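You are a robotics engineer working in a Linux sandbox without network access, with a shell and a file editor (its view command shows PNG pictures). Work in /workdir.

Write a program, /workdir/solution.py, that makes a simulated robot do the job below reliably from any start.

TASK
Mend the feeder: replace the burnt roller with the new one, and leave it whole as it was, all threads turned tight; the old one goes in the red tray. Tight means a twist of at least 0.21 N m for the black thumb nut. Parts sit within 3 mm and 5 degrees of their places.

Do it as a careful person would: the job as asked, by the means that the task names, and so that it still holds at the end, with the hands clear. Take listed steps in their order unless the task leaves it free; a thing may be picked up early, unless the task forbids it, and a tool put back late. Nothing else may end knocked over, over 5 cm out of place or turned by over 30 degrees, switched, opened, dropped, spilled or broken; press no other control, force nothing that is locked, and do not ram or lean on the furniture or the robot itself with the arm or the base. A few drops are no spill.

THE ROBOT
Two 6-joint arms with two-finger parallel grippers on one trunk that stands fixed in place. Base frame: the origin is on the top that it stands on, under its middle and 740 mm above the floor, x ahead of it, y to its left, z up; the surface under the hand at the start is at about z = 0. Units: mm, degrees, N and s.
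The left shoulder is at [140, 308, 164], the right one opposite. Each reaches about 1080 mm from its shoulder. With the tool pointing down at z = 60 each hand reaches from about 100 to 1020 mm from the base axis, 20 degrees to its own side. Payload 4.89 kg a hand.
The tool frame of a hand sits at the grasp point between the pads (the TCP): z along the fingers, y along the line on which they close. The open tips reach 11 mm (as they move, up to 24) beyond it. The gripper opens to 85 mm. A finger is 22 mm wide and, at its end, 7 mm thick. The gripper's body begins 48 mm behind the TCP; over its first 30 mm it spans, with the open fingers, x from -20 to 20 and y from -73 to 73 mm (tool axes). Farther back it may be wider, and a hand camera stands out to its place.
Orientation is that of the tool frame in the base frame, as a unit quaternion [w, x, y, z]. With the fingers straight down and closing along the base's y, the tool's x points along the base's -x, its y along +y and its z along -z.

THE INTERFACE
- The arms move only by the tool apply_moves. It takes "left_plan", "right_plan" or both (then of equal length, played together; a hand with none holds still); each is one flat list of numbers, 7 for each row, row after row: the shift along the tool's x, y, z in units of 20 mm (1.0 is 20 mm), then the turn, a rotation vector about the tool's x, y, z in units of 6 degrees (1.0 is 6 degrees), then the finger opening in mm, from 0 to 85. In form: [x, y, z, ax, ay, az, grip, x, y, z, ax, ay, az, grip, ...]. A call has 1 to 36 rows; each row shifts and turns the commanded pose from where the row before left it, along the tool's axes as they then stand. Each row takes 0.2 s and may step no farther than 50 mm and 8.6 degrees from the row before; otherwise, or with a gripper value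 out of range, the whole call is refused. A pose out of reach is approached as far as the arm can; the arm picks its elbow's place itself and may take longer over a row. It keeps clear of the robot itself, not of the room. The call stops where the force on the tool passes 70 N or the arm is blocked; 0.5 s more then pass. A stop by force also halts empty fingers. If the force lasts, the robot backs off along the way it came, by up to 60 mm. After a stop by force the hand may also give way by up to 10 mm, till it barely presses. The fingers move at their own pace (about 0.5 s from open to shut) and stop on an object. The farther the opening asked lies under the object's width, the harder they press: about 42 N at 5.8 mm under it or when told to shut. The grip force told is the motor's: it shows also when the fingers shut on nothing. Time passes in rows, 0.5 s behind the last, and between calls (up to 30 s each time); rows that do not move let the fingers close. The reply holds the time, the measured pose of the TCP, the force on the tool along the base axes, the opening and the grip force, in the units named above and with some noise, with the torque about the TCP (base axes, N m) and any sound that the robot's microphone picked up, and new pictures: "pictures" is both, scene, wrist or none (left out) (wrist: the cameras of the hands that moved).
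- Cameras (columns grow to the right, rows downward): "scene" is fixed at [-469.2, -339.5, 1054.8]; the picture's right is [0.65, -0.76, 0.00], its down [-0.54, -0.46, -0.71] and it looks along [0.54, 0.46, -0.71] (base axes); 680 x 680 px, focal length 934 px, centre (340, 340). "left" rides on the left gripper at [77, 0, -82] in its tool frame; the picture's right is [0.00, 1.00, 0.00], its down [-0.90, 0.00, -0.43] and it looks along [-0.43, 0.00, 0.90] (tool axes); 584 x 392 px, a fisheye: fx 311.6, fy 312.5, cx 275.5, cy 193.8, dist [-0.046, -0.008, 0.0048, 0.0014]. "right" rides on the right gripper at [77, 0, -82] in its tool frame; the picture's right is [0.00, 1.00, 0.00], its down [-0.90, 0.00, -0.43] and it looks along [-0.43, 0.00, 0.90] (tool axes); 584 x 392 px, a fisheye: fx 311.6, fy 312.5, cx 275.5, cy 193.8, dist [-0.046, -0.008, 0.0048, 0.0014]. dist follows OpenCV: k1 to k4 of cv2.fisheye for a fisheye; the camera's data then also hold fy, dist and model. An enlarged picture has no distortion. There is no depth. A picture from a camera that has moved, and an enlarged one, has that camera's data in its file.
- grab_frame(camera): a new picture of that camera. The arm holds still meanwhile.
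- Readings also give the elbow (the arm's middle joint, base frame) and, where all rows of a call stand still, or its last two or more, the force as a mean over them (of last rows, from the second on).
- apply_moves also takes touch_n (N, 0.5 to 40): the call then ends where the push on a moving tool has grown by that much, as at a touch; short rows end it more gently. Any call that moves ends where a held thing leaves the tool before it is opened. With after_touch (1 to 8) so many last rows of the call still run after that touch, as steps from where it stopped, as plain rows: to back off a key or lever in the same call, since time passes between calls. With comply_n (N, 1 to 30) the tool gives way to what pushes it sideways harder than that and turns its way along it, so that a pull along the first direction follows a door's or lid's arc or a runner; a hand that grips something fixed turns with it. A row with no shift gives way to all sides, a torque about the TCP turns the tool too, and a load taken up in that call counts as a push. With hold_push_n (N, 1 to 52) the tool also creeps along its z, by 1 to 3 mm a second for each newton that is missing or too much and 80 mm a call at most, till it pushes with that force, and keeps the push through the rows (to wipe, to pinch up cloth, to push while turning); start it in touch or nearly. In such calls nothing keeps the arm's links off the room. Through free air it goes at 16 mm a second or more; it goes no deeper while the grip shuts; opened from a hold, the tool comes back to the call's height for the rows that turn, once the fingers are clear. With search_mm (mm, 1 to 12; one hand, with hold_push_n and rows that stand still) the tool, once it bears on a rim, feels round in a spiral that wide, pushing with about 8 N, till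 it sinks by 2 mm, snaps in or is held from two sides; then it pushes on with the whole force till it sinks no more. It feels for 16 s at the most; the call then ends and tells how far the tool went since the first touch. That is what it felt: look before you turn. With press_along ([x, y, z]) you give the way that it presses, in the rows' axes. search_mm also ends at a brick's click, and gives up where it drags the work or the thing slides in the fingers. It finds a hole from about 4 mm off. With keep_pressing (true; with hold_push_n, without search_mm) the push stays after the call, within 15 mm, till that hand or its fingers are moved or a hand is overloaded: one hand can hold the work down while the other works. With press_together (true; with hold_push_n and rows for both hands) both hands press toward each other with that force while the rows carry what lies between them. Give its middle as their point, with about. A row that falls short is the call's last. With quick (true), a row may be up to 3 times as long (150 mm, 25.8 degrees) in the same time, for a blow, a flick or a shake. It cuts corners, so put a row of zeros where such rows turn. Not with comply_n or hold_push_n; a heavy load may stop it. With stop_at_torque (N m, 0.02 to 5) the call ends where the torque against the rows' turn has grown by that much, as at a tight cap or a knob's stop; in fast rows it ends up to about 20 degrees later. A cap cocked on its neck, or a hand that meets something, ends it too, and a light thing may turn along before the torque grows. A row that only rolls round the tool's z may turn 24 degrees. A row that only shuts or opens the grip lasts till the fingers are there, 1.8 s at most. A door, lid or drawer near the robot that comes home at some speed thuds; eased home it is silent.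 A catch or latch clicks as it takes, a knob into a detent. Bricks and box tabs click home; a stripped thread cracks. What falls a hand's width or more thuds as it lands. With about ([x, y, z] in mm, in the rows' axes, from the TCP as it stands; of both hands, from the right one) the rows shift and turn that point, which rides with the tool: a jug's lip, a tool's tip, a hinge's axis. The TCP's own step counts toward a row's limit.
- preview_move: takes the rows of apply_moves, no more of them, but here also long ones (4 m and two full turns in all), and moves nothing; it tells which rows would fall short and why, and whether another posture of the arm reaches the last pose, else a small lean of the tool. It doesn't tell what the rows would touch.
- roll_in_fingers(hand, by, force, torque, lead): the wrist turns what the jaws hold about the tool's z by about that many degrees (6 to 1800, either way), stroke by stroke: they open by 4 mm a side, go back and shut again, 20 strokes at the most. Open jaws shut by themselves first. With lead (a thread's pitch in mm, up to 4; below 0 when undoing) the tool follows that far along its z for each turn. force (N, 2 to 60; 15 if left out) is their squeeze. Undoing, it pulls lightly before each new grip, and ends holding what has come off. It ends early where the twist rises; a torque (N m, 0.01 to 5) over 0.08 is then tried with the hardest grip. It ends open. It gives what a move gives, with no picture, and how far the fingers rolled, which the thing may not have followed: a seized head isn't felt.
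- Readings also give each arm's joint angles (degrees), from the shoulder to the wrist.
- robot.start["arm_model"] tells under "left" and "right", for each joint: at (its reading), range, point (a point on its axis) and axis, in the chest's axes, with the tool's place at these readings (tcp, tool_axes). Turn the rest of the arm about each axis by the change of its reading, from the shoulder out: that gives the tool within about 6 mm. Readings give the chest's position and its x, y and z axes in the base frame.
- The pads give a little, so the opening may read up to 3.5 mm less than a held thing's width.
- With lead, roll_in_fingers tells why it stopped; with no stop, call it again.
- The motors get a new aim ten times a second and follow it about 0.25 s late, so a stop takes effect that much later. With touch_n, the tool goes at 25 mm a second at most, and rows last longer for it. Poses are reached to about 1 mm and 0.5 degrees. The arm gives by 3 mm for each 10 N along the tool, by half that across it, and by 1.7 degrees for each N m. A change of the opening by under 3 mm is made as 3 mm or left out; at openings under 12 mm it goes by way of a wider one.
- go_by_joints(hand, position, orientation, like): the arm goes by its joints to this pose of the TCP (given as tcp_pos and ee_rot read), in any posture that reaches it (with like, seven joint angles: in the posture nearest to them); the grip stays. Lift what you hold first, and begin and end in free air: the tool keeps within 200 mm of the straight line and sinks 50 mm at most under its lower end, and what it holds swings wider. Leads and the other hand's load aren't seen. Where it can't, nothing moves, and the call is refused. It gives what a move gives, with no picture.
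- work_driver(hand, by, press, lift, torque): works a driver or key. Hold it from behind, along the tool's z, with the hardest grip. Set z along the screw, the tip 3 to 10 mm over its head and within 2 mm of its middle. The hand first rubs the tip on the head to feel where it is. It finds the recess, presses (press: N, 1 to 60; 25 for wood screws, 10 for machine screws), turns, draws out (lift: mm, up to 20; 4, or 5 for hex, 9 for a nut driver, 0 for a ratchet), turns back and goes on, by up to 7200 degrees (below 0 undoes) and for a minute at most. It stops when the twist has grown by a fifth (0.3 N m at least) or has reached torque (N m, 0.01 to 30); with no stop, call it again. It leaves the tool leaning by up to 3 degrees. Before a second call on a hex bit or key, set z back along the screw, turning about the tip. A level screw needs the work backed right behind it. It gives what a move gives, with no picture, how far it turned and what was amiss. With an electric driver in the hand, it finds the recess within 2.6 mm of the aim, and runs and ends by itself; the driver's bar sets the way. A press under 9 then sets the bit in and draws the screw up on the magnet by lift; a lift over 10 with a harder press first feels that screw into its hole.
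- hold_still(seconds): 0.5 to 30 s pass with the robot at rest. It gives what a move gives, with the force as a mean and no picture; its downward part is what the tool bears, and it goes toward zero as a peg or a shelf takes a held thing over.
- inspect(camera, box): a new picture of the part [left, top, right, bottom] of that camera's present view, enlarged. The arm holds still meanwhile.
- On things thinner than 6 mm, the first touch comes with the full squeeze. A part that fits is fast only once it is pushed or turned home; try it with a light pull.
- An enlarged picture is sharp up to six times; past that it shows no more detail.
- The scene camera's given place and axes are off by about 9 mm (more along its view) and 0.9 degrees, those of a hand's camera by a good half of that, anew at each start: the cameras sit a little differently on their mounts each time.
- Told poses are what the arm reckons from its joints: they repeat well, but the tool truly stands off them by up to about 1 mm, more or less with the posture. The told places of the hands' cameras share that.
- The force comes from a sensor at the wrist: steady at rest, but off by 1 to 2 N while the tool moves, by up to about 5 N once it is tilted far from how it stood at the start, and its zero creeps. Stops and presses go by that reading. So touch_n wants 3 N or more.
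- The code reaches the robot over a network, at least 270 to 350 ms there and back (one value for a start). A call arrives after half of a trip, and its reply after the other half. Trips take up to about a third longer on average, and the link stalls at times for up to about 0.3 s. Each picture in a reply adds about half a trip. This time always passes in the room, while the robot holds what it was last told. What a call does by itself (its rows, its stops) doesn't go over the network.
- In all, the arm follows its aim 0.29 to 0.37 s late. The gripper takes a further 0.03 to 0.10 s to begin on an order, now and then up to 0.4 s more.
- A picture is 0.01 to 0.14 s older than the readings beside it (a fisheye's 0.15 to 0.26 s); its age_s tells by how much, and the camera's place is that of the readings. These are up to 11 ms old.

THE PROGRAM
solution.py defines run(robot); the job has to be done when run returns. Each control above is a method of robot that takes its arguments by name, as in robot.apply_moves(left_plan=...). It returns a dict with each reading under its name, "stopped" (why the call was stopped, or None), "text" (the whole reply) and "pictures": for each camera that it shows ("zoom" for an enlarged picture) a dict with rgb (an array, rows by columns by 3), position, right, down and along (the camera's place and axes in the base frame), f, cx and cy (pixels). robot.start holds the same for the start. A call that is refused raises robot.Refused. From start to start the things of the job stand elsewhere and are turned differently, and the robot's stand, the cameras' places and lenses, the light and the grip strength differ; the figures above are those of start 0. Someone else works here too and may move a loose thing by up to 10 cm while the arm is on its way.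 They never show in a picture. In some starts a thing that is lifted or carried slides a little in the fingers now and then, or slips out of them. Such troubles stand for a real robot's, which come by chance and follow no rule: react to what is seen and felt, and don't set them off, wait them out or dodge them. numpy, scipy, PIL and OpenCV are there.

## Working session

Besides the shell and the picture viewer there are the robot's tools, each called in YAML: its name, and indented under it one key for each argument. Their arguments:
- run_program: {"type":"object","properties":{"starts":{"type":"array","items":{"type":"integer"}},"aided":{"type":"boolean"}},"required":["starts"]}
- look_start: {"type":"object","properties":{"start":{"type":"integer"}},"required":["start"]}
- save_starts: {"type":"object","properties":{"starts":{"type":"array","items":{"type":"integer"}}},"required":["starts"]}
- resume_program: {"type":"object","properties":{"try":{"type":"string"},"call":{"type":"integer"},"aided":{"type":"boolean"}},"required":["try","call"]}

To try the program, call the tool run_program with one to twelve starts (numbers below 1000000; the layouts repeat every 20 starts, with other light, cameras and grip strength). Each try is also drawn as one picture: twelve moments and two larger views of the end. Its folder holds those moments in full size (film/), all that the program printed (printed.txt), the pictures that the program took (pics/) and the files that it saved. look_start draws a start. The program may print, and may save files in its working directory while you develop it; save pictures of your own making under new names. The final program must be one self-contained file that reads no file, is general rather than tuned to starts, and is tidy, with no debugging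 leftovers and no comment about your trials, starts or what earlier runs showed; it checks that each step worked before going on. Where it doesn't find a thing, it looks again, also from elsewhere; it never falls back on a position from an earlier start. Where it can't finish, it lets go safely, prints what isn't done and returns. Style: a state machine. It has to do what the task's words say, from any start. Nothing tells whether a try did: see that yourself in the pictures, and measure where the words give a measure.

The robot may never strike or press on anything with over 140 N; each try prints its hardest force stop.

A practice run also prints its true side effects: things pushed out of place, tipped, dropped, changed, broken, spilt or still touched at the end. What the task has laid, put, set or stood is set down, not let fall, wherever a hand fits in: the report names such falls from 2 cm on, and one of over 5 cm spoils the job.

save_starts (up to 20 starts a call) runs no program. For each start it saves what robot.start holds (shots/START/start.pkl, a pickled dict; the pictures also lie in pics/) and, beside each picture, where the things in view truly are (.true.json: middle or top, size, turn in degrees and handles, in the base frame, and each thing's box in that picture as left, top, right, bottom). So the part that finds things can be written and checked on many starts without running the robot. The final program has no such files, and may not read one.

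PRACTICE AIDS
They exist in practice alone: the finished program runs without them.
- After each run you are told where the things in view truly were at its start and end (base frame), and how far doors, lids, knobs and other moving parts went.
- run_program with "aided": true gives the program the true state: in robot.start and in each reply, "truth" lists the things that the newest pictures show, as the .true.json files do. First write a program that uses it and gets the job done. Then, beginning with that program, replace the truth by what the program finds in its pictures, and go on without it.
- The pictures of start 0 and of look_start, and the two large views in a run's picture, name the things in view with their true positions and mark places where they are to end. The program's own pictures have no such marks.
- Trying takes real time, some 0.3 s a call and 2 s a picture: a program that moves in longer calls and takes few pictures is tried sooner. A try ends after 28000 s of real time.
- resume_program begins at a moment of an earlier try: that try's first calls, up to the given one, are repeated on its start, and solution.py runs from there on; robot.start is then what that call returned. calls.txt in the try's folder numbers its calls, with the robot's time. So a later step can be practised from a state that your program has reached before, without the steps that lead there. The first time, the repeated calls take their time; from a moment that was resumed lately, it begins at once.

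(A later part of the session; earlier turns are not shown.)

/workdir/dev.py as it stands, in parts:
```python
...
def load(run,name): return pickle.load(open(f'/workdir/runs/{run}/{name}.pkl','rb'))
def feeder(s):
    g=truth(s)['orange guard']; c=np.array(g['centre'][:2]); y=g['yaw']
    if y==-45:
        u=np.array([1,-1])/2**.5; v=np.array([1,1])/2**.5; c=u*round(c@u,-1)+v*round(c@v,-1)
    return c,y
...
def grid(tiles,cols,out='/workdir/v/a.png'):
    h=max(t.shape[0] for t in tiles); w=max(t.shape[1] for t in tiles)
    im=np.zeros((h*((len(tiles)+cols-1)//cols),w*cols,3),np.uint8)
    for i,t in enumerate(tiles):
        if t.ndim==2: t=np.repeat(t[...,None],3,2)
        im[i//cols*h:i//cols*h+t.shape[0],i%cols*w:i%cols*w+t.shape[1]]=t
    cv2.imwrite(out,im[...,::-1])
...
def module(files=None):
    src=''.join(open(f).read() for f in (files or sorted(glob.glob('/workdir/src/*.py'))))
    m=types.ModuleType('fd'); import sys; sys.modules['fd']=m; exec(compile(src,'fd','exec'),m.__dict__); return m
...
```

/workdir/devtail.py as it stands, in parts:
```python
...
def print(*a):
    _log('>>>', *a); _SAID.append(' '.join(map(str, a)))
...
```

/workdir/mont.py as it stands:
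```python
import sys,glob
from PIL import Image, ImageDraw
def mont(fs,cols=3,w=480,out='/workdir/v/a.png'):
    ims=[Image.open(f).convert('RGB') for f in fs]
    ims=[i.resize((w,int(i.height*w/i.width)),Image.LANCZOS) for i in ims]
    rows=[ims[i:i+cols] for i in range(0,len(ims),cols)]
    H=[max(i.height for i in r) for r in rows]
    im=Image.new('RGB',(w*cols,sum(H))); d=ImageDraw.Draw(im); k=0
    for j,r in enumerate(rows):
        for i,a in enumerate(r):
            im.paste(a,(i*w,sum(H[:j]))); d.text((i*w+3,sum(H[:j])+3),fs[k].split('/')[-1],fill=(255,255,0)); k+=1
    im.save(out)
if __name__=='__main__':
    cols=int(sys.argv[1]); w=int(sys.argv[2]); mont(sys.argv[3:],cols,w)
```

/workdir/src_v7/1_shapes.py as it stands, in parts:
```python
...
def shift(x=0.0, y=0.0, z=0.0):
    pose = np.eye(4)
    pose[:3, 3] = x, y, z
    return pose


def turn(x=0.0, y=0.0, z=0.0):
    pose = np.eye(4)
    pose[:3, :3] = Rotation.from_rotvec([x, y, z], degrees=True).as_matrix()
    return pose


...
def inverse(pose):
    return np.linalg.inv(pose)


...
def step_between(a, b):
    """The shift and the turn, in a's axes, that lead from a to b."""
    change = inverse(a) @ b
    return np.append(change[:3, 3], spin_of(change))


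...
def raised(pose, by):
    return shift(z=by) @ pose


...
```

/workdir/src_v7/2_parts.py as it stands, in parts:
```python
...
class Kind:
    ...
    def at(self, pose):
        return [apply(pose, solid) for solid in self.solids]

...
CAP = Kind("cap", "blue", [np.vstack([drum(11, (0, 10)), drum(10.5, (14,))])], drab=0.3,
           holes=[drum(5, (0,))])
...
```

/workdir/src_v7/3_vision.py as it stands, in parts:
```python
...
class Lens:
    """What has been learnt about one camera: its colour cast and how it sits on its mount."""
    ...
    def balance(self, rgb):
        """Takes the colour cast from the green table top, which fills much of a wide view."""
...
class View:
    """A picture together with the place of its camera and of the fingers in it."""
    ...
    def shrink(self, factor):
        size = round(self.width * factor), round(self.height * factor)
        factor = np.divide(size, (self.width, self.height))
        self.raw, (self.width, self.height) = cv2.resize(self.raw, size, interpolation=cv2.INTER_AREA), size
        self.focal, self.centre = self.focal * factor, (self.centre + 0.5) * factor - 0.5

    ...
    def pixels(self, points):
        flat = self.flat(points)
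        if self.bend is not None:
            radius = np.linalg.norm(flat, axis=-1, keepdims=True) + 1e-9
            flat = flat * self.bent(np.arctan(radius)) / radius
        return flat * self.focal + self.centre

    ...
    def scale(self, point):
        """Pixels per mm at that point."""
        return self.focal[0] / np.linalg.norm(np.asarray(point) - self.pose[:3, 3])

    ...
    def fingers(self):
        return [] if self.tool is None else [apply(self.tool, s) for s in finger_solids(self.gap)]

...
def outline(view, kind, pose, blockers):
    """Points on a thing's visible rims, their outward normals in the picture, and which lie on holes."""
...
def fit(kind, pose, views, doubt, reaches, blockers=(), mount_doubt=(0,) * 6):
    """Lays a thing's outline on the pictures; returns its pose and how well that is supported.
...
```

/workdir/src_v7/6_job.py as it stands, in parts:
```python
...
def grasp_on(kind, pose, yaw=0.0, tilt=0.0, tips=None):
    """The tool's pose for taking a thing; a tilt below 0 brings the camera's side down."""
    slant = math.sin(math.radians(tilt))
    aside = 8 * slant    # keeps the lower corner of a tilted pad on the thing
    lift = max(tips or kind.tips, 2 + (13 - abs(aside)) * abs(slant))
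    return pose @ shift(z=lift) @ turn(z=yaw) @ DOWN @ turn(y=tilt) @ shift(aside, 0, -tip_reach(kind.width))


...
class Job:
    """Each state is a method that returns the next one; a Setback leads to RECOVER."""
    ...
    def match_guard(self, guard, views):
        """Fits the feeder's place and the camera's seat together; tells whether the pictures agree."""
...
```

run_program:
  starts: [800,801,803,805,806,809,811,812,814,817,818,819]

```text
start 800: the program ran to its end; ended at 1019 s after 396 calls; force stops 0; side effects: none; picture: runs/032_start800/film.png
truly, at the start (base frame, mm): metal drive roller middle [270.0, 272.0, 42.0], turned -90.0 degrees; new roller middle [149.0, 281.0, 24.0], turned -16.0 degrees; brass collar middle [270.0, 272.0, 72.0], turned -90.0 degrees; brass collar middle [270.0, 228.0, 72.0], turned -90.0 degrees; bridge bar middle [270.0, 250.0, 83.0], turned -90.0 degrees; orange guard middle [270.0, 250.0, 100.0], turned -90.0 degrees; blue shaft cap middle [270.0, 273.0, 95.0], turned -90.0 degrees; blue shaft cap middle [270.0, 228.0, 95.0], turned -90.0 degrees; black thumb nut middle [270.0, 342.0, 100.0], turned -90.0 degrees; black thumb nut middle [270.0, 158.0, 100.0], turned -90.0 degrees; burnt roller middle [270.0, 228.0, 42.0], turned -90.0 degrees; scrap top [157.0, 23.0, 4.0], turned -60.0 degrees; leaflet middle [567.0, 368.0, 133.0], turned -107.0 degrees; red tray middle [157.0, 23.0, 18.0], turned -60.0 degrees
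truly, at the end (base frame, mm): metal drive roller middle [270.0, 272.0, 42.0], turned -90.0 degrees; new roller middle [270.0, 227.0, 42.0], turned 150.0 degrees; brass collar middle [270.0, 272.0, 72.0], turned -90.0 degrees; brass collar middle [270.0, 227.0, 72.0], turned -90.0 degrees; bridge bar middle [270.0, 250.0, 83.0], turned -90.0 degrees; orange guard middle [270.0, 250.0, 100.0], turned -90.0 degrees; blue shaft cap middle [270.0, 272.0, 95.0], turned -108.0 degrees; blue shaft cap middle [270.0, 228.0, 95.0], turned -90.0 degrees; black thumb nut middle [270.0, 342.0, 100.0], turned 85.0 degrees; black thumb nut middle [270.0, 158.0, 100.0], turned -138.0 degrees; burnt roller middle [158.0, 21.0, 28.0], turned -135.0 degrees; scrap top [157.0, 23.0, 4.0], turned -60.0 degrees; red tray middle [157.0, 23.0, 18.0], turned -60.0 degrees
The thumb nut is on the table.
The thumb nut is on the table.
The guard is on the table.
The cap is on the table.
The cap is on the table.
The bridge bar is on the table.
The collar is on the table.
The burnt roller is in the red tray.
The new roller is on the feeder.
The collar is on the feeder.
The bridge bar is on the feeder.
The cap is on the feeder.
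The cap is on the feeder.
The guard is on the feeder.
Tightened a thumb nut to 0.33 N m.
The thumb nut is on the feeder.
Tightened a thumb nut to 0.32 N m.
The thumb nut is on the feeder.
The feeder is mended.

start 801: the program ran to its end; ended at 995 s after 383 calls; force stops 0; side effects: none; picture: runs/032_start801/film.png
truly, at the start (base frame, mm): metal drive roller middle [210.0, -182.0, 42.0], turned -45.0 degrees; new roller middle [10.0, -137.0, 24.0], turned 177.0 degrees; brass collar middle [210.0, -182.0, 72.0], turned -45.0 degrees; brass collar middle [242.0, -214.0, 72.0], turned -45.0 degrees; bridge bar middle [226.0, -198.0, 83.0], turned -45.0 degrees; orange guard middle [226.0, -198.0, 100.0], turned -45.0 degrees; blue shaft cap middle [210.0, -182.0, 95.0], turned -45.0 degrees; blue shaft cap middle [242.0, -214.0, 95.0], turned -45.0 degrees; black thumb nut middle [161.0, -133.0, 100.0], turned -45.0 degrees; black thumb nut middle [291.0, -263.0, 100.0], turned -45.0 degrees; burnt roller middle [242.0, -214.0, 42.0], turned -45.0 degrees; scrap top [414.0, -327.0, 4.0], turned -52.0 degrees; leaflet middle [353.0, 61.0, 133.0], turned -32.0 degrees; red tray middle [414.0, -327.0, 18.0], turned -52.0 degrees
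truly, at the end (base frame, mm): metal drive roller middle [210.0, -182.0, 42.0], turned -45.0 degrees; new roller middle [242.0, -214.0, 42.0], turned 173.0 degrees; brass collar middle [210.0, -182.0, 72.0], turned -45.0 degrees; brass collar middle [242.0, -214.0, 72.0], turned -45.0 degrees; bridge bar middle [226.0, -198.0, 83.0], turned -45.0 degrees; orange guard middle [226.0, -199.0, 100.0], turned -45.0 degrees; blue shaft cap middle [242.0, -214.0, 95.0], turned -45.0 degrees; black thumb nut middle [161.0, -133.0, 100.0], turned -115.0 degrees; black thumb nut middle [291.0, -263.0, 100.0], turned 27.0 degrees; burnt roller middle [413.0, -328.0, 28.0], turned -128.0 degrees; scrap top [414.0, -327.0, 4.0], turned -52.0 degrees; red tray middle [414.0, -327.0, 18.0], turned -52.0 degrees; leaflet middle [353.0, 61.0, 133.0], turned -32.0 degrees
The thumb nut is on the table.
The thumb nut is on the table.
The guard is on the table.
The cap is on the table.
The cap is on the table.
The bridge bar is on the table.
The collar is on the table.
The burnt roller is in the red tray.
The new roller is on the feeder.
The collar is on the feeder.
The bridge bar is on the feeder.
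The cap is on the feeder.
The cap is on the feeder.
The guard is on the feeder.
Tightened a thumb nut to 0.31 N m.
The thumb nut is on the feeder.
Tightened a thumb nut to 0.33 N m.
The thumb nut is on the feeder.
The feeder is mended.

start 803: the program ran to its end; ended at 958 s after 389 calls; force stops 0; side effects: none; picture: runs/032_start803/film.png
truly, at the start (base frame, mm): metal drive roller middle [270.0, 172.0, 42.0], turned -90.0 degrees; new roller middle [355.0, 300.0, 24.0], turned -126.0 degrees; bridge bar middle [270.0, 150.0, 83.0], turned -90.0 degrees; orange guard middle [270.0, 150.0, 100.0], turned -90.0 degrees; black thumb nut middle [270.0, 242.0, 100.0], turned -90.0 degrees; black thumb nut middle [270.0, 58.0, 100.0], turned -90.0 degrees; burnt roller middle [270.0, 128.0, 42.0], turned -90.0 degrees; scrap top [159.0, -99.0, 4.0], turned -114.0 degrees; leaflet middle [583.0, 233.0, 133.0], turned -75.0 degrees
truly, at the end (base frame, mm): metal drive roller middle [270.0, 172.0, 42.0], turned -90.0 degrees; new roller middle [270.0, 127.0, 42.0], turned -116.0 degrees; brass collar middle [270.0, 172.0, 72.0], turned -90.0 degrees; brass collar middle [270.0, 127.0, 72.0], turned -90.0 degrees; bridge bar middle [270.0, 150.0, 83.0], turned -90.0 degrees; orange guard middle [270.0, 150.0, 100.0], turned -90.0 degrees; blue shaft cap middle [270.0, 172.0, 95.0], turned -90.0 degrees; blue shaft cap middle [270.0, 127.0, 95.0], turned -109.0 degrees; black thumb nut middle [270.0, 242.0, 100.0], turned -173.0 degrees; black thumb nut middle [270.0, 58.0, 100.0], turned 160.0 degrees; burnt roller middle [160.0, -99.0, 28.0], turned -174.0 degrees; scrap top [159.0, -99.0, 4.0], turned -114.0 degrees;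 red tray middle [159.0, -99.0, 18.0], turned -114.0 degrees
The thumb nut is on the table.
The thumb nut is on the table.
The guard is on the table.
The cap is on the table.
The cap is on the table.
The bridge bar is on the table.
The collar is on the table.
The burnt roller is in the red tray.
The new roller is on the feeder.
The collar is on the feeder.
The bridge bar is on the feeder.
The cap is on the feeder.
The cap is on the feeder.
The guard is on the feeder.
Tightened a thumb nut to 0.31 N m.
The thumb nut is on the feeder.
Tightened a thumb nut to 0.42 N m.
The thumb nut is on the feeder.
The feeder is mended.

start 805: the program ran to its end; ended at 1192 s after 481 calls; force stops 0; side effects: none; picture: runs/032_start805/film.png
truly, at the start (base frame, mm): metal drive roller middle [270.0, -227.0, 42.0], turned -90.0 degrees; new roller middle [111.0, -231.0, 24.0], turned -135.0 degrees; brass collar middle [270.0, -227.0, 72.0], turned -90.0 degrees; brass collar middle [270.0, -272.0, 72.0], turned -90.0 degrees; bridge bar middle [270.0, -250.0, 83.0], turned -90.0 degrees; orange guard middle [270.0, -250.0, 100.0], turned -90.0 degrees; blue shaft cap middle [270.0, -227.0, 95.0], turned -90.0 degrees; blue shaft cap middle [270.0, -272.0, 95.0], turned -90.0 degrees; black thumb nut middle [270.0, -158.0, 100.0], turned -90.0 degrees; black thumb nut middle [270.0, -342.0, 100.0], turned -90.0 degrees; burnt roller middle [270.0, -272.0, 42.0], turned -90.0 degrees; scrap top [315.0, -520.0, 4.0], turned -63.0 degrees; leaflet middle [551.0, -289.0, 133.0], turned -102.0 degrees; red tray middle [315.0, -520.0, 18.0], turned -63.0 degrees
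truly, at the end (base frame, mm): metal drive roller middle [270.0, -227.0, 42.0], turned -90.0 degrees; new roller middle [270.0, -273.0, 42.0], turned -133.0 degrees; brass collar middle [270.0, -227.0, 72.0], turned -90.0 degrees; brass collar middle [270.0, -272.0, 72.0], turned -114.0 degrees; bridge bar middle [270.0, -250.0, 83.0], turned -90.0 degrees; orange guard middle [270.0, -250.0, 100.0], turned -90.0 degrees; blue shaft cap middle [270.0, -227.0, 95.0], turned -90.0 degrees; blue shaft cap middle [270.0, -272.0, 95.0], turned -90.0 degrees; black thumb nut middle [270.0, -158.0, 100.0], turned 35.0 degrees; black thumb nut middle [270.0, -342.0, 100.0], turned 98.0 degrees; burnt roller middle [313.0, -524.0, 28.0], turned -133.0 degrees; scrap top [315.0, -520.0, 4.0], turned -63.0 degrees; red tray middle [315.0, -520.0, 18.0], turned -63.0 degrees; leaflet middle [551.0, -289.0, 133.0], turned -102.0 degrees
Setback in PARK: the thumb nut slipped out of the fingers.
Found the thumb nut on the table.
The thumb nut is on the table.
The thumb nut is on the table.
The guard is on the table.
The cap is on the table.
The cap is on the table.
The bridge bar is on the table.
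The collar is on the table.
The burnt roller is in the red tray.
Setback in PARK: the new roller slipped out of the fingers.
Found the new roller lying awkwardly.
The new roller is on the feeder.
The collar is on the feeder.
The bridge bar has slid in the fingers; taking it anew.
The bridge bar is on the feeder.
The cap is on the feeder.
The cap is on the feeder.
The guard is on the feeder.
Tightened a thumb nut to 0.35 N m.
The thumb nut is on the feeder.
Tightened a thumb nut to 0.31 N m.
The thumb nut is on the feeder.
The feeder is mended.

start 806: the program ran to its end; ended at 1048 s after 428 calls; force stops 0; side effects: none; picture: runs/032_start806/film.png
truly, at the start (base frame, mm): metal drive roller middle [210.0, -182.0, 42.0], turned -45.0 degrees; new roller middle [15.0, -187.0, 24.0], turned 1.0 degrees; bridge bar middle [226.0, -198.0, 83.0], turned -45.0 degrees; orange guard middle [226.0, -198.0, 100.0], turned -45.0 degrees; black thumb nut middle [161.0, -133.0, 100.0], turned -45.0 degrees; black thumb nut middle [291.0, -263.0, 100.0], turned -45.0 degrees; burnt roller middle [242.0, -214.0, 42.0], turned -45.0 degrees; scrap top [312.0, -426.0, 4.0], turned -45.0 degrees; leaflet middle [350.0, 87.0, 133.0], turned -33.0 degrees; red tray middle [312.0, -426.0, 18.0], turned -45.0 degrees
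truly, at the end (base frame, mm): metal drive roller middle [210.0, -182.0, 42.0], turned -45.0 degrees; new roller middle [242.0, -214.0, 42.0], turned -140.0 degrees; bridge bar middle [227.0, -198.0, 83.0], turned -45.0 degrees; orange guard middle [227.0, -198.0, 100.0], turned -45.0 degrees; black thumb nut middle [161.0, -133.0, 100.0], turned -115.0 degrees; black thumb nut middle [291.0, -263.0, 100.0], turned -69.0 degrees; burnt roller middle [311.0, -427.0, 28.0], turned -121.0 degrees; scrap top [312.0, -426.0, 4.0], turned -45.0 degrees; red tray middle [312.0, -426.0, 18.0], turned -45.0 degrees
The thumb nut is on the table.
The thumb nut is on the table.
The guard is on the table.
The cap is on the table.
The cap is on the table.
The bridge bar is on the table.
The collar is on the table.
The burnt roller is in the red tray.
Setback in PICK: the new roller is no longer between the fingers.
Setback in PICK: the new roller is not where it was seen.
Found the new roller on the table.
The new roller is on the feeder.
The collar is on the feeder.
The bridge bar is on the feeder.
The cap is on the feeder.
The cap is on the feeder.
The guard is on the feeder.
Tightened a thumb nut to 0.53 N m.
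The thumb nut is on the feeder.
Tightened a thumb nut to 0.30 N m.
The thumb nut is on the feeder.
The feeder is mended.

start 809: the program ran to its end; ended at 1026 s after 422 calls; force stops 0; side effects: none; picture: runs/032_start809/film.png
truly, at the start (base frame, mm): metal drive roller middle [210.0, -182.0, 42.0], turned -45.0 degrees; new roller middle [-1.0, -263.0, 24.0], turned 3.0 degrees; bridge bar middle [226.0, -198.0, 83.0], turned -45.0 degrees; orange guard middle [226.0, -198.0, 100.0], turned -45.0 degrees; black thumb nut middle [161.0, -133.0, 100.0], turned -45.0 degrees; black thumb nut middle [291.0, -263.0, 100.0], turned -45.0 degrees; burnt roller middle [242.0, -214.0, 42.0], turned -45.0 degrees; scrap top [318.0, -412.0, 4.0], turned -32.0 degrees; leaflet middle [441.0, 2.0, 133.0], turned -42.0 degrees; red tray middle [318.0, -412.0, 18.0], turned -32.0 degrees
truly, at the end (base frame, mm): metal drive roller middle [210.0, -182.0, 42.0], turned -45.0 degrees; new roller middle [242.0, -214.0, 42.0], turned 35.0 degrees; bridge bar middle [226.0, -198.0, 83.0], turned -45.0 degrees; orange guard middle [226.0, -198.0, 100.0], turned -45.0 degrees; black thumb nut middle [161.0, -133.0, 100.0], turned -112.0 degrees; black thumb nut middle [291.0, -263.0, 100.0], turned -154.0 degrees; burnt roller middle [320.0, -413.0, 28.0], turned -106.0 degrees; scrap top [318.0, -412.0, 4.0], turned -32.0 degrees; red tray middle [318.0, -412.0, 18.0], turned -32.0 degrees
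The thumb nut is on the table.
The thumb nut is on the table.
The guard is on the table.
The cap is on the table.
The cap is on the table.
The bridge bar is on the table.
The collar is on the table.
The burnt roller is in the red tray.
The new roller is on the feeder.
The collar has slid in the fingers; taking it anew.
The collar is on the feeder.
The bridge bar is on the feeder.
The cap is on the feeder.
The cap is on the feeder.
The guard is on the feeder.
Tightened a thumb nut to 0.35 N m.
The thumb nut is on the feeder.
Tightened a thumb nut to 0.32 N m.
The thumb nut is on the feeder.
The feeder is mended.

start 811: the program ran to its end; ended at 1116 s after 452 calls; force stops 0; side effects: none; picture: runs/032_start811/film.png
truly, at the start (base frame, mm): metal drive roller middle [270.0, -127.0, 42.0], turned -90.0 degrees; new roller middle [379.0, -150.0, 24.0], turned 36.0 degrees; bridge bar middle [270.0, -150.0, 83.0], turned -90.0 degrees; orange guard middle [270.0, -150.0, 100.0], turned -90.0 degrees; black thumb nut middle [270.0, -58.0, 100.0], turned -90.0 degrees; black thumb nut middle [270.0, -242.0, 100.0], turned -90.0 degrees; burnt roller middle [270.0, -172.0, 42.0], turned -90.0 degrees; scrap top [239.0, -387.0, 4.0], turned -62.0 degrees; leaflet middle [606.0, -270.0, 133.0], turned -94.0 degrees; red tray middle [239.0, -387.0, 18.0], turned -62.0 degrees
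truly, at the end (base frame, mm): metal drive roller middle [270.0, -127.0, 42.0], turned -90.0 degrees; new roller middle [270.0, -172.0, 42.0], turned -111.0 degrees; bridge bar middle [270.0, -150.0, 83.0], turned -90.0 degrees; orange guard middle [271.0, -150.0, 100.0], turned -90.0 degrees; black thumb nut middle [270.0, -58.0, 100.0], turned 103.0 degrees; black thumb nut middle [270.0, -242.0, 100.0], turned 36.0 degrees; burnt roller middle [238.0, -388.0, 28.0], turned 28.0 degrees; scrap top [239.0, -387.0, 4.0], turned -62.0 degrees; red tray middle [239.0, -387.0, 18.0], turned -62.0 degrees; leaflet middle [606.0, -270.0, 133.0], turned -94.0 degrees
The thumb nut is on the table.
The thumb nut is on the table.
The guard is on the table.
The cap is on the table.
The cap is on the table.
The bridge bar is on the table.
The collar is on the table.
The burnt roller needs another grip to go into the tray.
The burnt roller is in the red tray.
The new roller is on the feeder.
The collar is on the feeder.
The bridge bar is on the feeder.
The cap is on the feeder.
The cap is on the feeder.
Setback in PICK: the fingers met something on the way down.
Setback in PICK: the guard is not where it was seen.
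Found the guard on the table.
Setback in PICK: the guard cannot be taken in the usual way.
The guard is on the feeder.
Tightened a thumb nut to 0.34 N m.
The thumb nut is on the feeder.
Tightened a thumb nut to 0.40 N m.
The thumb nut is on the feeder.
The feeder is mended.

start 812: the program ran to its end; ended at 996 s after 400 calls; force stops 0; side effects: none; picture: runs/032_start812/film.png
truly, at the start (base frame, mm): metal drive roller middle [210.0, -182.0, 42.0], turned -45.0 degrees; new roller middle [48.0, -105.0, 24.0], turned 153.0 degrees; bridge bar middle [226.0, -198.0, 83.0], turned -45.0 degrees; orange guard middle [226.0, -198.0, 100.0], turned -45.0 degrees; black thumb nut middle [161.0, -133.0, 100.0], turned -45.0 degrees; black thumb nut middle [291.0, -263.0, 100.0], turned -45.0 degrees; burnt roller middle [242.0, -214.0, 42.0], turned -45.0 degrees; scrap top [339.0, -447.0, 4.0], turned -18.0 degrees; leaflet middle [513.0, -45.0, 133.0], turned -54.0 degrees; red tray middle [339.0, -447.0, 18.0], turned -18.0 degrees
truly, at the end (base frame, mm): metal drive roller middle [210.0, -182.0, 42.0], turned -45.0 degrees; new roller middle [242.0, -214.0, 42.0], turned 158.0 degrees; bridge bar middle [226.0, -198.0, 83.0], turned -45.0 degrees; orange guard middle [226.0, -198.0, 100.0], turned -45.0 degrees; black thumb nut middle [161.0, -133.0, 100.0], turned -114.0 degrees; black thumb nut middle [291.0, -263.0, 100.0], turned -114.0 degrees; burnt roller middle [340.0, -448.0, 28.0], turned -93.0 degrees; scrap top [339.0, -447.0, 4.0], turned -18.0 degrees; red tray middle [339.0, -447.0, 18.0], turned -18.0 degrees
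The thumb nut is on the table.
The thumb nut is on the table.
The guard is on the table.
The cap is on the table.
The cap is on the table.
Setback in PICK: the bridge bar slipped out of the fingers.
Found the bridge bar on the feeder.
The bridge bar is on the table.
The collar is on the table.
The burnt roller is in the red tray.
The new roller is on the feeder.
The collar is on the feeder.
The bridge bar is on the feeder.
The cap is on the feeder.
The cap is on the feeder.
The guard is on the feeder.
Tightened a thumb nut to 0.40 N m.
The thumb nut is on the feeder.
Tightened a thumb nut to 0.30 N m.
The thumb nut is on the feeder.
The feeder is mended.

start 814: the program ran to its end; ended at 1044 s after 406 calls; force stops 0; side effects: none; picture: runs/032_start814/film.png
truly, at the start (base frame, mm): metal drive roller middle [281.0, -253.0, 42.0], turned -45.0 degrees; new roller middle [138.0, -107.0, 24.0], turned -129.0 degrees; bridge bar middle [297.0, -269.0, 83.0], turned -45.0 degrees; orange guard middle [297.0, -269.0, 100.0], turned -45.0 degrees; black thumb nut middle [232.0, -204.0, 100.0], turned -45.0 degrees; black thumb nut middle [362.0, -334.0, 100.0], turned -45.0 degrees; burnt roller middle [313.0, -285.0, 42.0], turned -45.0 degrees; scrap top [419.0, -462.0, 4.0], turned -38.0 degrees; red tray middle [419.0, -462.0, 18.0], turned -38.0 degrees; leaflet middle [496.0, -79.0, 133.0], turned -31.0 degrees
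truly, at the end (base frame, mm): metal drive roller middle [281.0, -253.0, 42.0], turned -45.0 degrees; new roller middle [313.0, -285.0, 42.0], turned -162.0 degrees; bridge bar middle [297.0, -269.0, 83.0], turned -45.0 degrees; orange guard middle [297.0, -269.0, 100.0], turned -45.0 degrees; black thumb nut middle [232.0, -204.0, 100.0], turned -44.0 degrees; black thumb nut middle [362.0, -334.0, 100.0], turned -166.0 degrees; burnt roller middle [417.0, -465.0, 28.0], turned -98.0 degrees; scrap top [419.0, -462.0, 4.0], turned -38.0 degrees; red tray middle [419.0, -462.0, 18.0], turned -38.0 degrees; leaflet middle [496.0, -79.0, 133.0], turned -31.0 degrees
The thumb nut is on the table.
The thumb nut is on the table.
The guard is on the table.
The cap is on the table.
The cap is on the table.
The bridge bar is on the table.
The collar is on the table.
The burnt roller is in the red tray.
The new roller is on the feeder.
The collar is on the feeder.
Setback in PICK: the bridge bar slipped out of the fingers.
Found the bridge bar on the table.
The bridge bar is on the feeder.
The cap is on the feeder.
The cap is on the feeder.
The guard is on the feeder.
Tightened a thumb nut to 0.32 N m.
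The thumb nut is on the feeder.
Tightened a thumb nut to 0.35 N m.
The thumb nut is on the feeder.
The feeder is mended.

start 817: the program ran to its end; ended at 946 s after 394 calls; force stops 0; side effects: none; picture: runs/032_start817/film.png
truly, at the start (base frame, mm): metal drive roller middle [270.0, -228.0, 42.0], turned -90.0 degrees; new roller middle [246.0, 92.0, 24.0], turned -91.0 degrees; bridge bar middle [270.0, -250.0, 83.0], turned -90.0 degrees; orange guard middle [270.0, -250.0, 100.0], turned -90.0 degrees; black thumb nut middle [270.0, -158.0, 100.0], turned -90.0 degrees; black thumb nut middle [270.0, -342.0, 100.0], turned -90.0 degrees; burnt roller middle [270.0, -272.0, 42.0], turned -90.0 degrees; scrap top [270.0, -502.0, 4.0], turned -118.0 degrees; red tray middle [270.0, -502.0, 18.0], turned -118.0 degrees; leaflet middle [536.0, -260.0, 133.0], turned -103.0 degrees
truly, at the end (base frame, mm): metal drive roller middle [270.0, -228.0, 42.0], turned -90.0 degrees; new roller middle [270.0, -273.0, 42.0], turned -122.0 degrees; bridge bar middle [270.0, -250.0, 83.0], turned -90.0 degrees; orange guard middle [270.0, -250.0, 100.0], turned -90.0 degrees; black thumb nut middle [270.0, -158.0, 100.0], turned 52.0 degrees; black thumb nut middle [270.0, -342.0, 100.0], turned -179.0 degrees; burnt roller middle [271.0, -523.0, 28.0], turned -178.0 degrees; scrap top [270.0, -502.0, 4.0], turned -118.0 degrees; red tray middle [270.0, -502.0, 18.0], turned -118.0 degrees; leaflet middle [536.0, -260.0, 133.0], turned -103.0 degrees
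The thumb nut is on the table.
The thumb nut is on the table.
The guard is on the table.
The cap is on the table.
The cap is on the table.
The bridge bar is on the table.
The collar is on the table.
The burnt roller is in the red tray.
The new roller is on the feeder.
The collar is on the feeder.
The bridge bar is on the feeder.
The cap is on the feeder.
The cap is on the feeder.
The guard is on the feeder.
Tightened a thumb nut to 0.38 N m.
The thumb nut is on the feeder.
Tightened a thumb nut to 0.31 N m.
The thumb nut is on the feeder.
The feeder is mended.

start 818: the program ran to its end; ended at 1174 s after 455 calls; force stops 0; side effects: none; picture: runs/032_start818/film.png
truly, at the start (base frame, mm): metal drive roller middle [140.0, -111.0, 42.0], turned -45.0 degrees; new roller middle [-28.0, -256.0, 24.0], turned 146.0 degrees; brass collar middle [140.0, -111.0, 72.0], turned -45.0 degrees; brass collar middle [171.0, -143.0, 72.0], turned -45.0 degrees; bridge bar middle [156.0, -127.0, 83.0], turned -45.0 degrees; orange guard middle [156.0, -127.0, 100.0], turned -45.0 degrees; blue shaft cap middle [140.0, -111.0, 95.0], turned -45.0 degrees; blue shaft cap middle [171.0, -143.0, 95.0], turned -45.0 degrees; black thumb nut middle [91.0, -62.0, 100.0], turned -45.0 degrees; black thumb nut middle [221.0, -192.0, 100.0], turned -45.0 degrees; burnt roller middle [171.0, -143.0, 42.0], turned -45.0 degrees; scrap top [237.0, -326.0, 4.0], turned -66.0 degrees; leaflet middle [408.0, 26.0, 133.0], turned -35.0 degrees
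truly, at the end (base frame, mm): metal drive roller middle [140.0, -111.0, 42.0], turned -45.0 degrees; new roller middle [171.0, -143.0, 42.0], turned -60.0 degrees; brass collar middle [140.0, -111.0, 72.0], turned -45.0 degrees; brass collar middle [172.0, -143.0, 72.0], turned -23.0 degrees; bridge bar middle [155.0, -127.0, 83.0], turned -45.0 degrees; orange guard middle [156.0, -127.0, 100.0], turned -45.0 degrees; blue shaft cap middle [140.0, -111.0, 95.0], turned -64.0 degrees; blue shaft cap middle [171.0, -143.0, 95.0], turned -45.0 degrees; black thumb nut middle [91.0, -62.0, 100.0], turned 166.0 degrees; black thumb nut middle [221.0, -192.0, 100.0], turned -39.0 degrees; burnt roller middle [234.0, -328.0, 28.0], turned 67.0 degrees; scrap top [237.0, -326.0, 4.0], turned -66.0 degrees; leaflet middle [408.0, 26.0, 133.0], turned -35.0 degrees; red tray middle [237.0, -326.0, 18.0], turned -66.0 degrees
The thumb nut is on the table.
The thumb nut is on the table.
The guard is on the table.
The cap is on the table.
The cap is on the table.
The bridge bar is on the table.
The collar is on the table.
The burnt roller needs another grip to go into the tray.
The burnt roller is in the red tray.
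Setback in PICK: the new roller is no longer between the fingers.
Setback in PICK: the new roller is not where it was seen.
Found the new roller on the table.
The new roller is on the feeder.
The collar is on the feeder.
The bridge bar is on the feeder.
The cap is on the feeder.
The cap is on the feeder.
The guard is on the feeder.
Tightened a thumb nut to 0.32 N m.
The thumb nut is on the feeder.
Tightened a thumb nut to 0.35 N m.
The thumb nut is on the feeder.
The feeder is mended.

start 819: the program ran to its end; ended at 1222 s after 527 calls; force stops 0; side effects: none; picture: runs/032_start819/film.png
truly, at the start (base frame, mm): metal drive roller middle [270.0, -28.0, 42.0], turned -90.0 degrees; new roller middle [166.0, 28.0, 24.0], turned 139.0 degrees; brass collar middle [270.0, -28.0, 72.0], turned -90.0 degrees; brass collar middle [270.0, -72.0, 72.0], turned -90.0 degrees; bridge bar middle [270.0, -50.0, 83.0], turned -90.0 degrees; orange guard middle [270.0, -50.0, 100.0], turned -90.0 degrees; blue shaft cap middle [270.0, -27.0, 95.0], turned -90.0 degrees; black thumb nut middle [270.0, 42.0, 100.0], turned -90.0 degrees; black thumb nut middle [270.0, -142.0, 100.0], turned -90.0 degrees; burnt roller middle [270.0, -72.0, 42.0], turned -90.0 degrees; scrap top [152.0, -223.0, 4.0], turned -120.0 degrees; leaflet middle [602.0, -46.0, 133.0], turned -109.0 degrees
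truly, at the end (base frame, mm): metal drive roller middle [270.0, -28.0, 42.0], turned -90.0 degrees; new roller middle [270.0, -72.0, 42.0], turned 75.0 degrees; bridge bar middle [270.0, -50.0, 83.0], turned -90.0 degrees; orange guard middle [270.0, -49.0, 100.0], turned -90.0 degrees; black thumb nut middle [270.0, 42.0, 100.0], turned 171.0 degrees; black thumb nut middle [270.0, -142.0, 100.0], turned -77.0 degrees; burnt roller middle [157.0, -204.0, 28.0], turned -60.0 degrees; scrap top [152.0, -223.0, 4.0], turned -120.0 degrees; red tray middle [152.0, -223.0, 18.0], turned -120.0 degrees
The thumb nut is on the table.
The thumb nut is on the table.
The guard is on the table.
The cap is on the table.
The cap is on the table.
The bridge bar is on the table.
Setback in PARK: the collar slipped out of the fingers.
Found the collar on the table.
The collar is on the table.
The burnt roller is in the red tray.
The new roller is on the feeder.
The collar is on the feeder.
The bridge bar is on the feeder.
The cap is on the feeder.
The cap has slid in the fingers; taking it anew.
The cap has slid in the fingers; taking it anew.
The cap has slid in the fingers; taking it anew.
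The cap has slid in the fingers; taking it anew.
The cap has slid in the fingers; taking it anew.
The cap has slid in the fingers; taking it anew.
The cap is on the feeder.
The guard is on the feeder.
The thumb nut has slid in the fingers; taking it anew.
Tightened a thumb nut to 0.30 N m.
The thumb nut is on the feeder.
Tightened a thumb nut to 0.36 N m.
The thumb nut is on the feeder.
The feeder is mended.
```

```bash
cd /workdir; python3 - <<'EOF'
from PIL import Image
import glob,os
print(Image.open('runs/032_start819/film.png').size, os.listdir('runs/032_start819/film'))
print(sorted(os.path.basename(f)[:-4] for f in glob.glob('runs/032_start819/pics/*.png'))[-52:])
EOF
sed -n 1,3p runs/032_start819/calls.txt | cut -c1-200
```

```text
(1280, 1000) ['07_573s.png', '03_146s.png', '06_417s.png', '09_921s.png', '11_1222s.png', '01_41s.png', '05_297s.png', '08_785s.png', '00_0s.png', '10_1075s.png', '04_204s.png', '02_88s.png']
['311_zoom', '314_zoom', '319_zoom', '322_right', '328_zoom', '332_zoom', '335_zoom', '340_zoom', '343_right', '349_zoom', '353_zoom', '356_zoom', '361_zoom', '364_right', '370_zoom', '374_zoom', '377_zoom', '382_zoom', '385_right', '391_zoom', '395_zoom', '398_zoom', '403_zoom', '406_right', '411_zoom', '415_zoom', '419_zoom', '424_zoom', '427_right', '432_zoom', '436_zoom', '449_zoom', '453_zoom', '456_zoom', '461_zoom', '466_zoom', '471_zoom', '474_zoom', '482_zoom', '485_right', '490_zoom', '495_zoom', '498_zoom', '505_zoom', '530_zoom', '534_zoom', '537_zoom', '545_zoom', '571_zoom', '575_zoom', '578_zoom', '581_zoom']
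1 1.4 s apply_moves
2 3.0 s apply_moves
3 3.5 s preview_move
```

View /workdir/runs/032_start819/film.png

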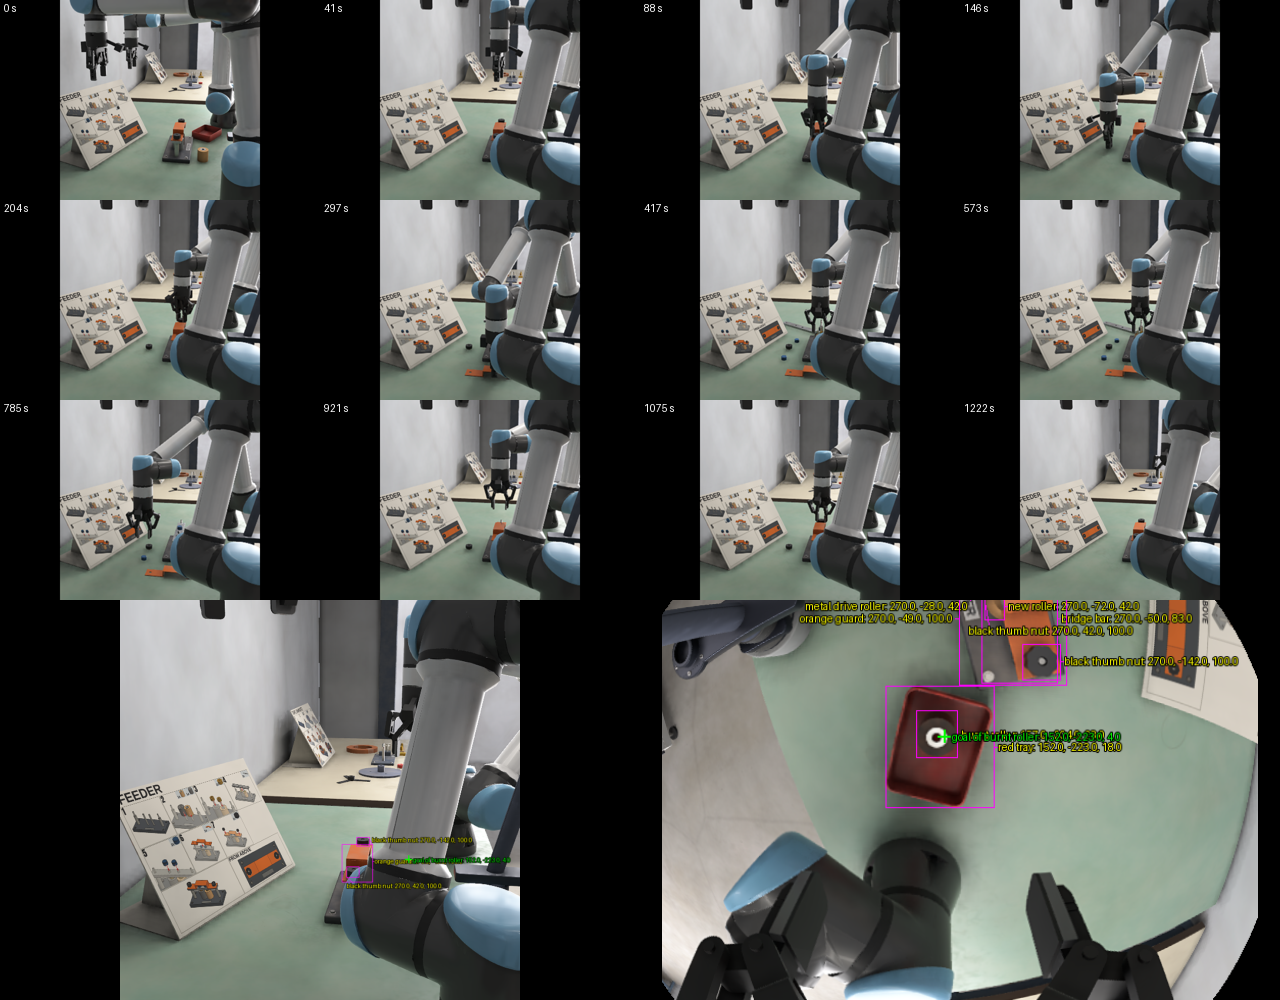

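```bash
cd /workdir; P=runs/032_start819/pics; python3 mont.py 5 300 $P/319_zoom.png $P/340_zoom.png $P/361_zoom.png $P/382_zoom.png $P/403_zoom.png $P/424_zoom.png $P/335_zoom.png $P/332_zoom.png $P/482_zoom.png $P/505_zoom.png; cat $P/340_zoom.json | cut -c1-600; ls $P | sed -n '/^2[89]/p' | grep png | tr '\n' ' '
```

```text
{"position": [269.7, 49.4, 237.2], "right": [1.0, 0.0057, -0.0005], "down": [0.0053, -0.9028, 0.43], "along": [0.0019, -0.43, -0.9029], "f": 1894.4, "cx": 424.2, "cy": -202.5, "age_s": 0.215}
282_zoom.png 288_zoom.png 292_zoom.png 295_zoom.png 
```

View /workdir/v/a.png

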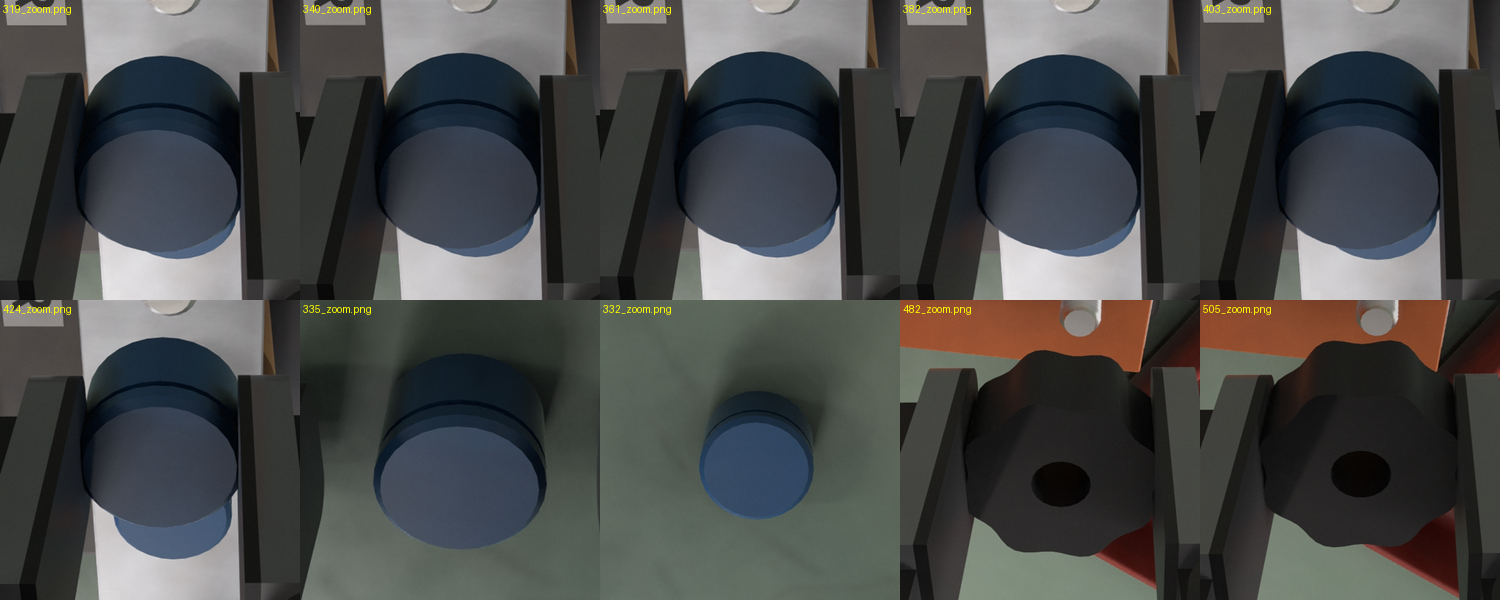

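```bash
cd /workdir; cat > t37.py <<'EOF'
from dev import *
m=module()
def pic(run,n):
    d=json.load(open(f'runs/{run}/pics/{n}.json')); d['rgb']=cv2.imread(f'runs/{run}/pics/{n}.png')[...,::-1].copy(); return d
run='032_start819'; lens=m.Lens(); first=sorted(glob.glob(f'runs/{run}/pics/0*_right.png'))[1]; lens.balance(cv2.imread(first)[...,::-1].copy())
CAM=m.shift(77,0,-82); CAM[:3,:3]=np.array([[0,1,0],[-.903,0,-.43],[-.43,0,.903]]).T
def view(n,gap):
    v=m.View(pic(run,n),lens); v.tool=v.told@m.inverse(CAM); v.gap=gap; v.shrink(min(1,5/v.scale(v.tool[:3,3]))); return v
grip=m.inverse(m.grasp_on(m.CAP,np.eye(4)))
v=view('424_zoom',21.5); tw=m.shift(270,-72,88)
ref,s=m.fit(m.CAP,v.tool@grip,[v],(4,4,4,0,0,0),(5,4,3,2,1.5,1,.7),m.CAP.at(tw)); print('ref',m.step_between(v.tool@grip,ref).round(1),s); 
off=m.step_between(v.tool@grip,ref); lens.mount=m.inverse(v.told)@(v.tool@grip@m.inverse(ref))@v.told
for n in '319 340 361 382 403 424'.split():
    v=view(n+'_zoom',21.5); held=v.tool@grip; out=[]
    for B in ([],m.CAP.at(tw)):
        p,s=m.fit(m.CAP,held,[v],(4,.5,4,.5,6,.5),(5,3,1.5,1,.7),B); out.append(f'{s:.2f} {m.step_between(held,p)[[0,2,4]].round(1)}')
    print(n,np.int32(held[:3,3]),*out,sep=' | ')
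EOF
python3 t37.py; ls runs/032_start809/pics | grep png | sed -n '/^2[0-6]/p' | tr '\n' ' '
```

```text
ref [-2.8  1.1  1.9 -0.  -0.  -0. ] 0.1737032030979312
319 | [269 -27 128] | 0.36 [-0.9  3.2  0.4] | 0.38 [-1.8  1.4 -0.8]
340 | [270 -27 129] | 0.27 [-1.3  2.4 -0.1] | 0.25 [-1.6  1.  -0.2]
361 | [269 -26 127] | 0.31 [-1.9  2.1 -0.1] | 0.36 [-2.2  1.6 -0.7]
382 | [269 -27 129] | 0.31 [-1.2  1.7  0.3] | 0.34 [-1.5  1.  -0.3]
403 | [269 -26 128] | 0.26 [-1.6  3.2  0. ] | 0.31 [-2.   1.5 -0.6]
424 | [270 -27 129] | 0.29 [-2.   1.9 -0.8] | 0.42 [-2.1  1.5 -0.9]
204_right.png 209_zoom.png 214_zoom.png 222_zoom.png 227_zoom.png 231_zoom.png 235_zoom.png 240_right.png 245_zoom.png 249_zoom.png 253_zoom.png 258_zoom.png 265_zoom.png 269_zoom.png 
```

```bash
cd /workdir; cat > t37.py <<'EOF'
from dev import *
import sys
m=module()
def pic(run,n):
    d=json.load(open(f'runs/{run}/pics/{n}.json')); d['rgb']=cv2.imread(f'runs/{run}/pics/{n}.png')[...,::-1].copy(); return d
CAM=m.shift(77,0,-82); CAM[:3,:3]=m.Rotation.from_matrix(np.array([[0,1,0],[-.903,0,-.43],[-.43,0,.903]]).T).as_matrix()
class Run:
    def __init__(s,run):
        s.run=run; k=int(run[-3:]); c,y=feeder(k); s.F=m.shift(*c)@m.turn(z=y)
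        class R: Refused=Exception; start=pickle.load(open(f'shots/{k%20}/start.pkl','rb'))
        J=s.J=m.Job(R); J.hand=J.hands[0 if c[1]>0 else 1]; s.lens=J.hand.lens; s.lens.balance(cv2.imread(f'runs/{run}/pics/000_{J.hand.name}.png')[...,::-1].copy())
        s.zooms=[f.split('/')[-1][:-4] for f in sorted(glob.glob(f'runs/{run}/pics/*_zoom.png'))]
        s.ok=J.match_guard(m.raised(s.F,88),[s.view(n,85) for n in s.zooms[:4]]); s.F=J.feeder.pose
    def view(s,n,gap):
        v=m.View(pic(s.run,n),s.lens); v.tool=v.told@m.inverse(CAM); v.gap=gap; v.shrink(min(1,5/v.scale(v.tool[:3,3]))); return v
def draw(v,kind,pose,B=()):
    im=v.raw.copy(); P=m.outline(v,kind,pose,v.fingers()+list(B))[0]
    for p in v.pixels(P): cv2.circle(im,(int(p[0]*8),int(p[1]*8)),4,(255,255,0),-1,cv2.LINE_AA,3)
    return cv2.resize(im,(300,300))
if __name__=='__main__':
    R=Run('032_start819'); print(R.ok,m.step_between(np.eye(4),R.lens.mount).round(1)); grip=m.inverse(m.grasp_on(m.CAP,np.eye(4))); tw=R.F@m.shift(22.25,0,88); T=[]
    for n in '319 340 361 382 403 424'.split():
        v=R.view(n+'_zoom',21.5); held=v.tool@grip; out=[]
        for B in ([],m.CAP.at(tw)):
            p,s=m.fit(m.CAP,held,[v],(4,.5,4,.5,6,.5),(5,3,1.5,1,.7),B); out.append(f'{s:.2f} {m.step_between(held,p)[[0,2,4]].round(1)}')
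            if n in('319','424'): T.append(draw(v,m.CAP,p,B))
        print(n,np.int32(held[:3,3]),*out,sep=' | ')
    T.append(draw(v,m.CAP,held)); grid(T,5)
EOF
python3 t37.py
```

```text
True [ 7.  -6.4 -6.3  0.2  0.1 -0.1]
319 | [269 -27 128] | 0.73 [-1.2  1.6 -0.9] | 0.90 [-1.3  1.4 -0.9]
340 | [270 -27 129] | 0.85 [0.7 3.3 0.8] | 0.90 [-0.8  0.7 -0.9]
361 | [269 -26 127] | 0.80 [-1.3  1.3 -1.1] | 0.90 [-1.2  1.4 -0.8]
382 | [269 -27 129] | 0.81 [0.8 3.8 0.3] | 0.90 [-1.1  0.7 -0.9]
403 | [269 -26 128] | 0.72 [-1.2  1.2 -0.9] | 0.90 [-1.2  1.2 -0.8]
424 | [270 -27 129] | 0.90 [-0.9 -3.3 -1.8] | 0.90 [ 0.3 -1.   0.6]
```

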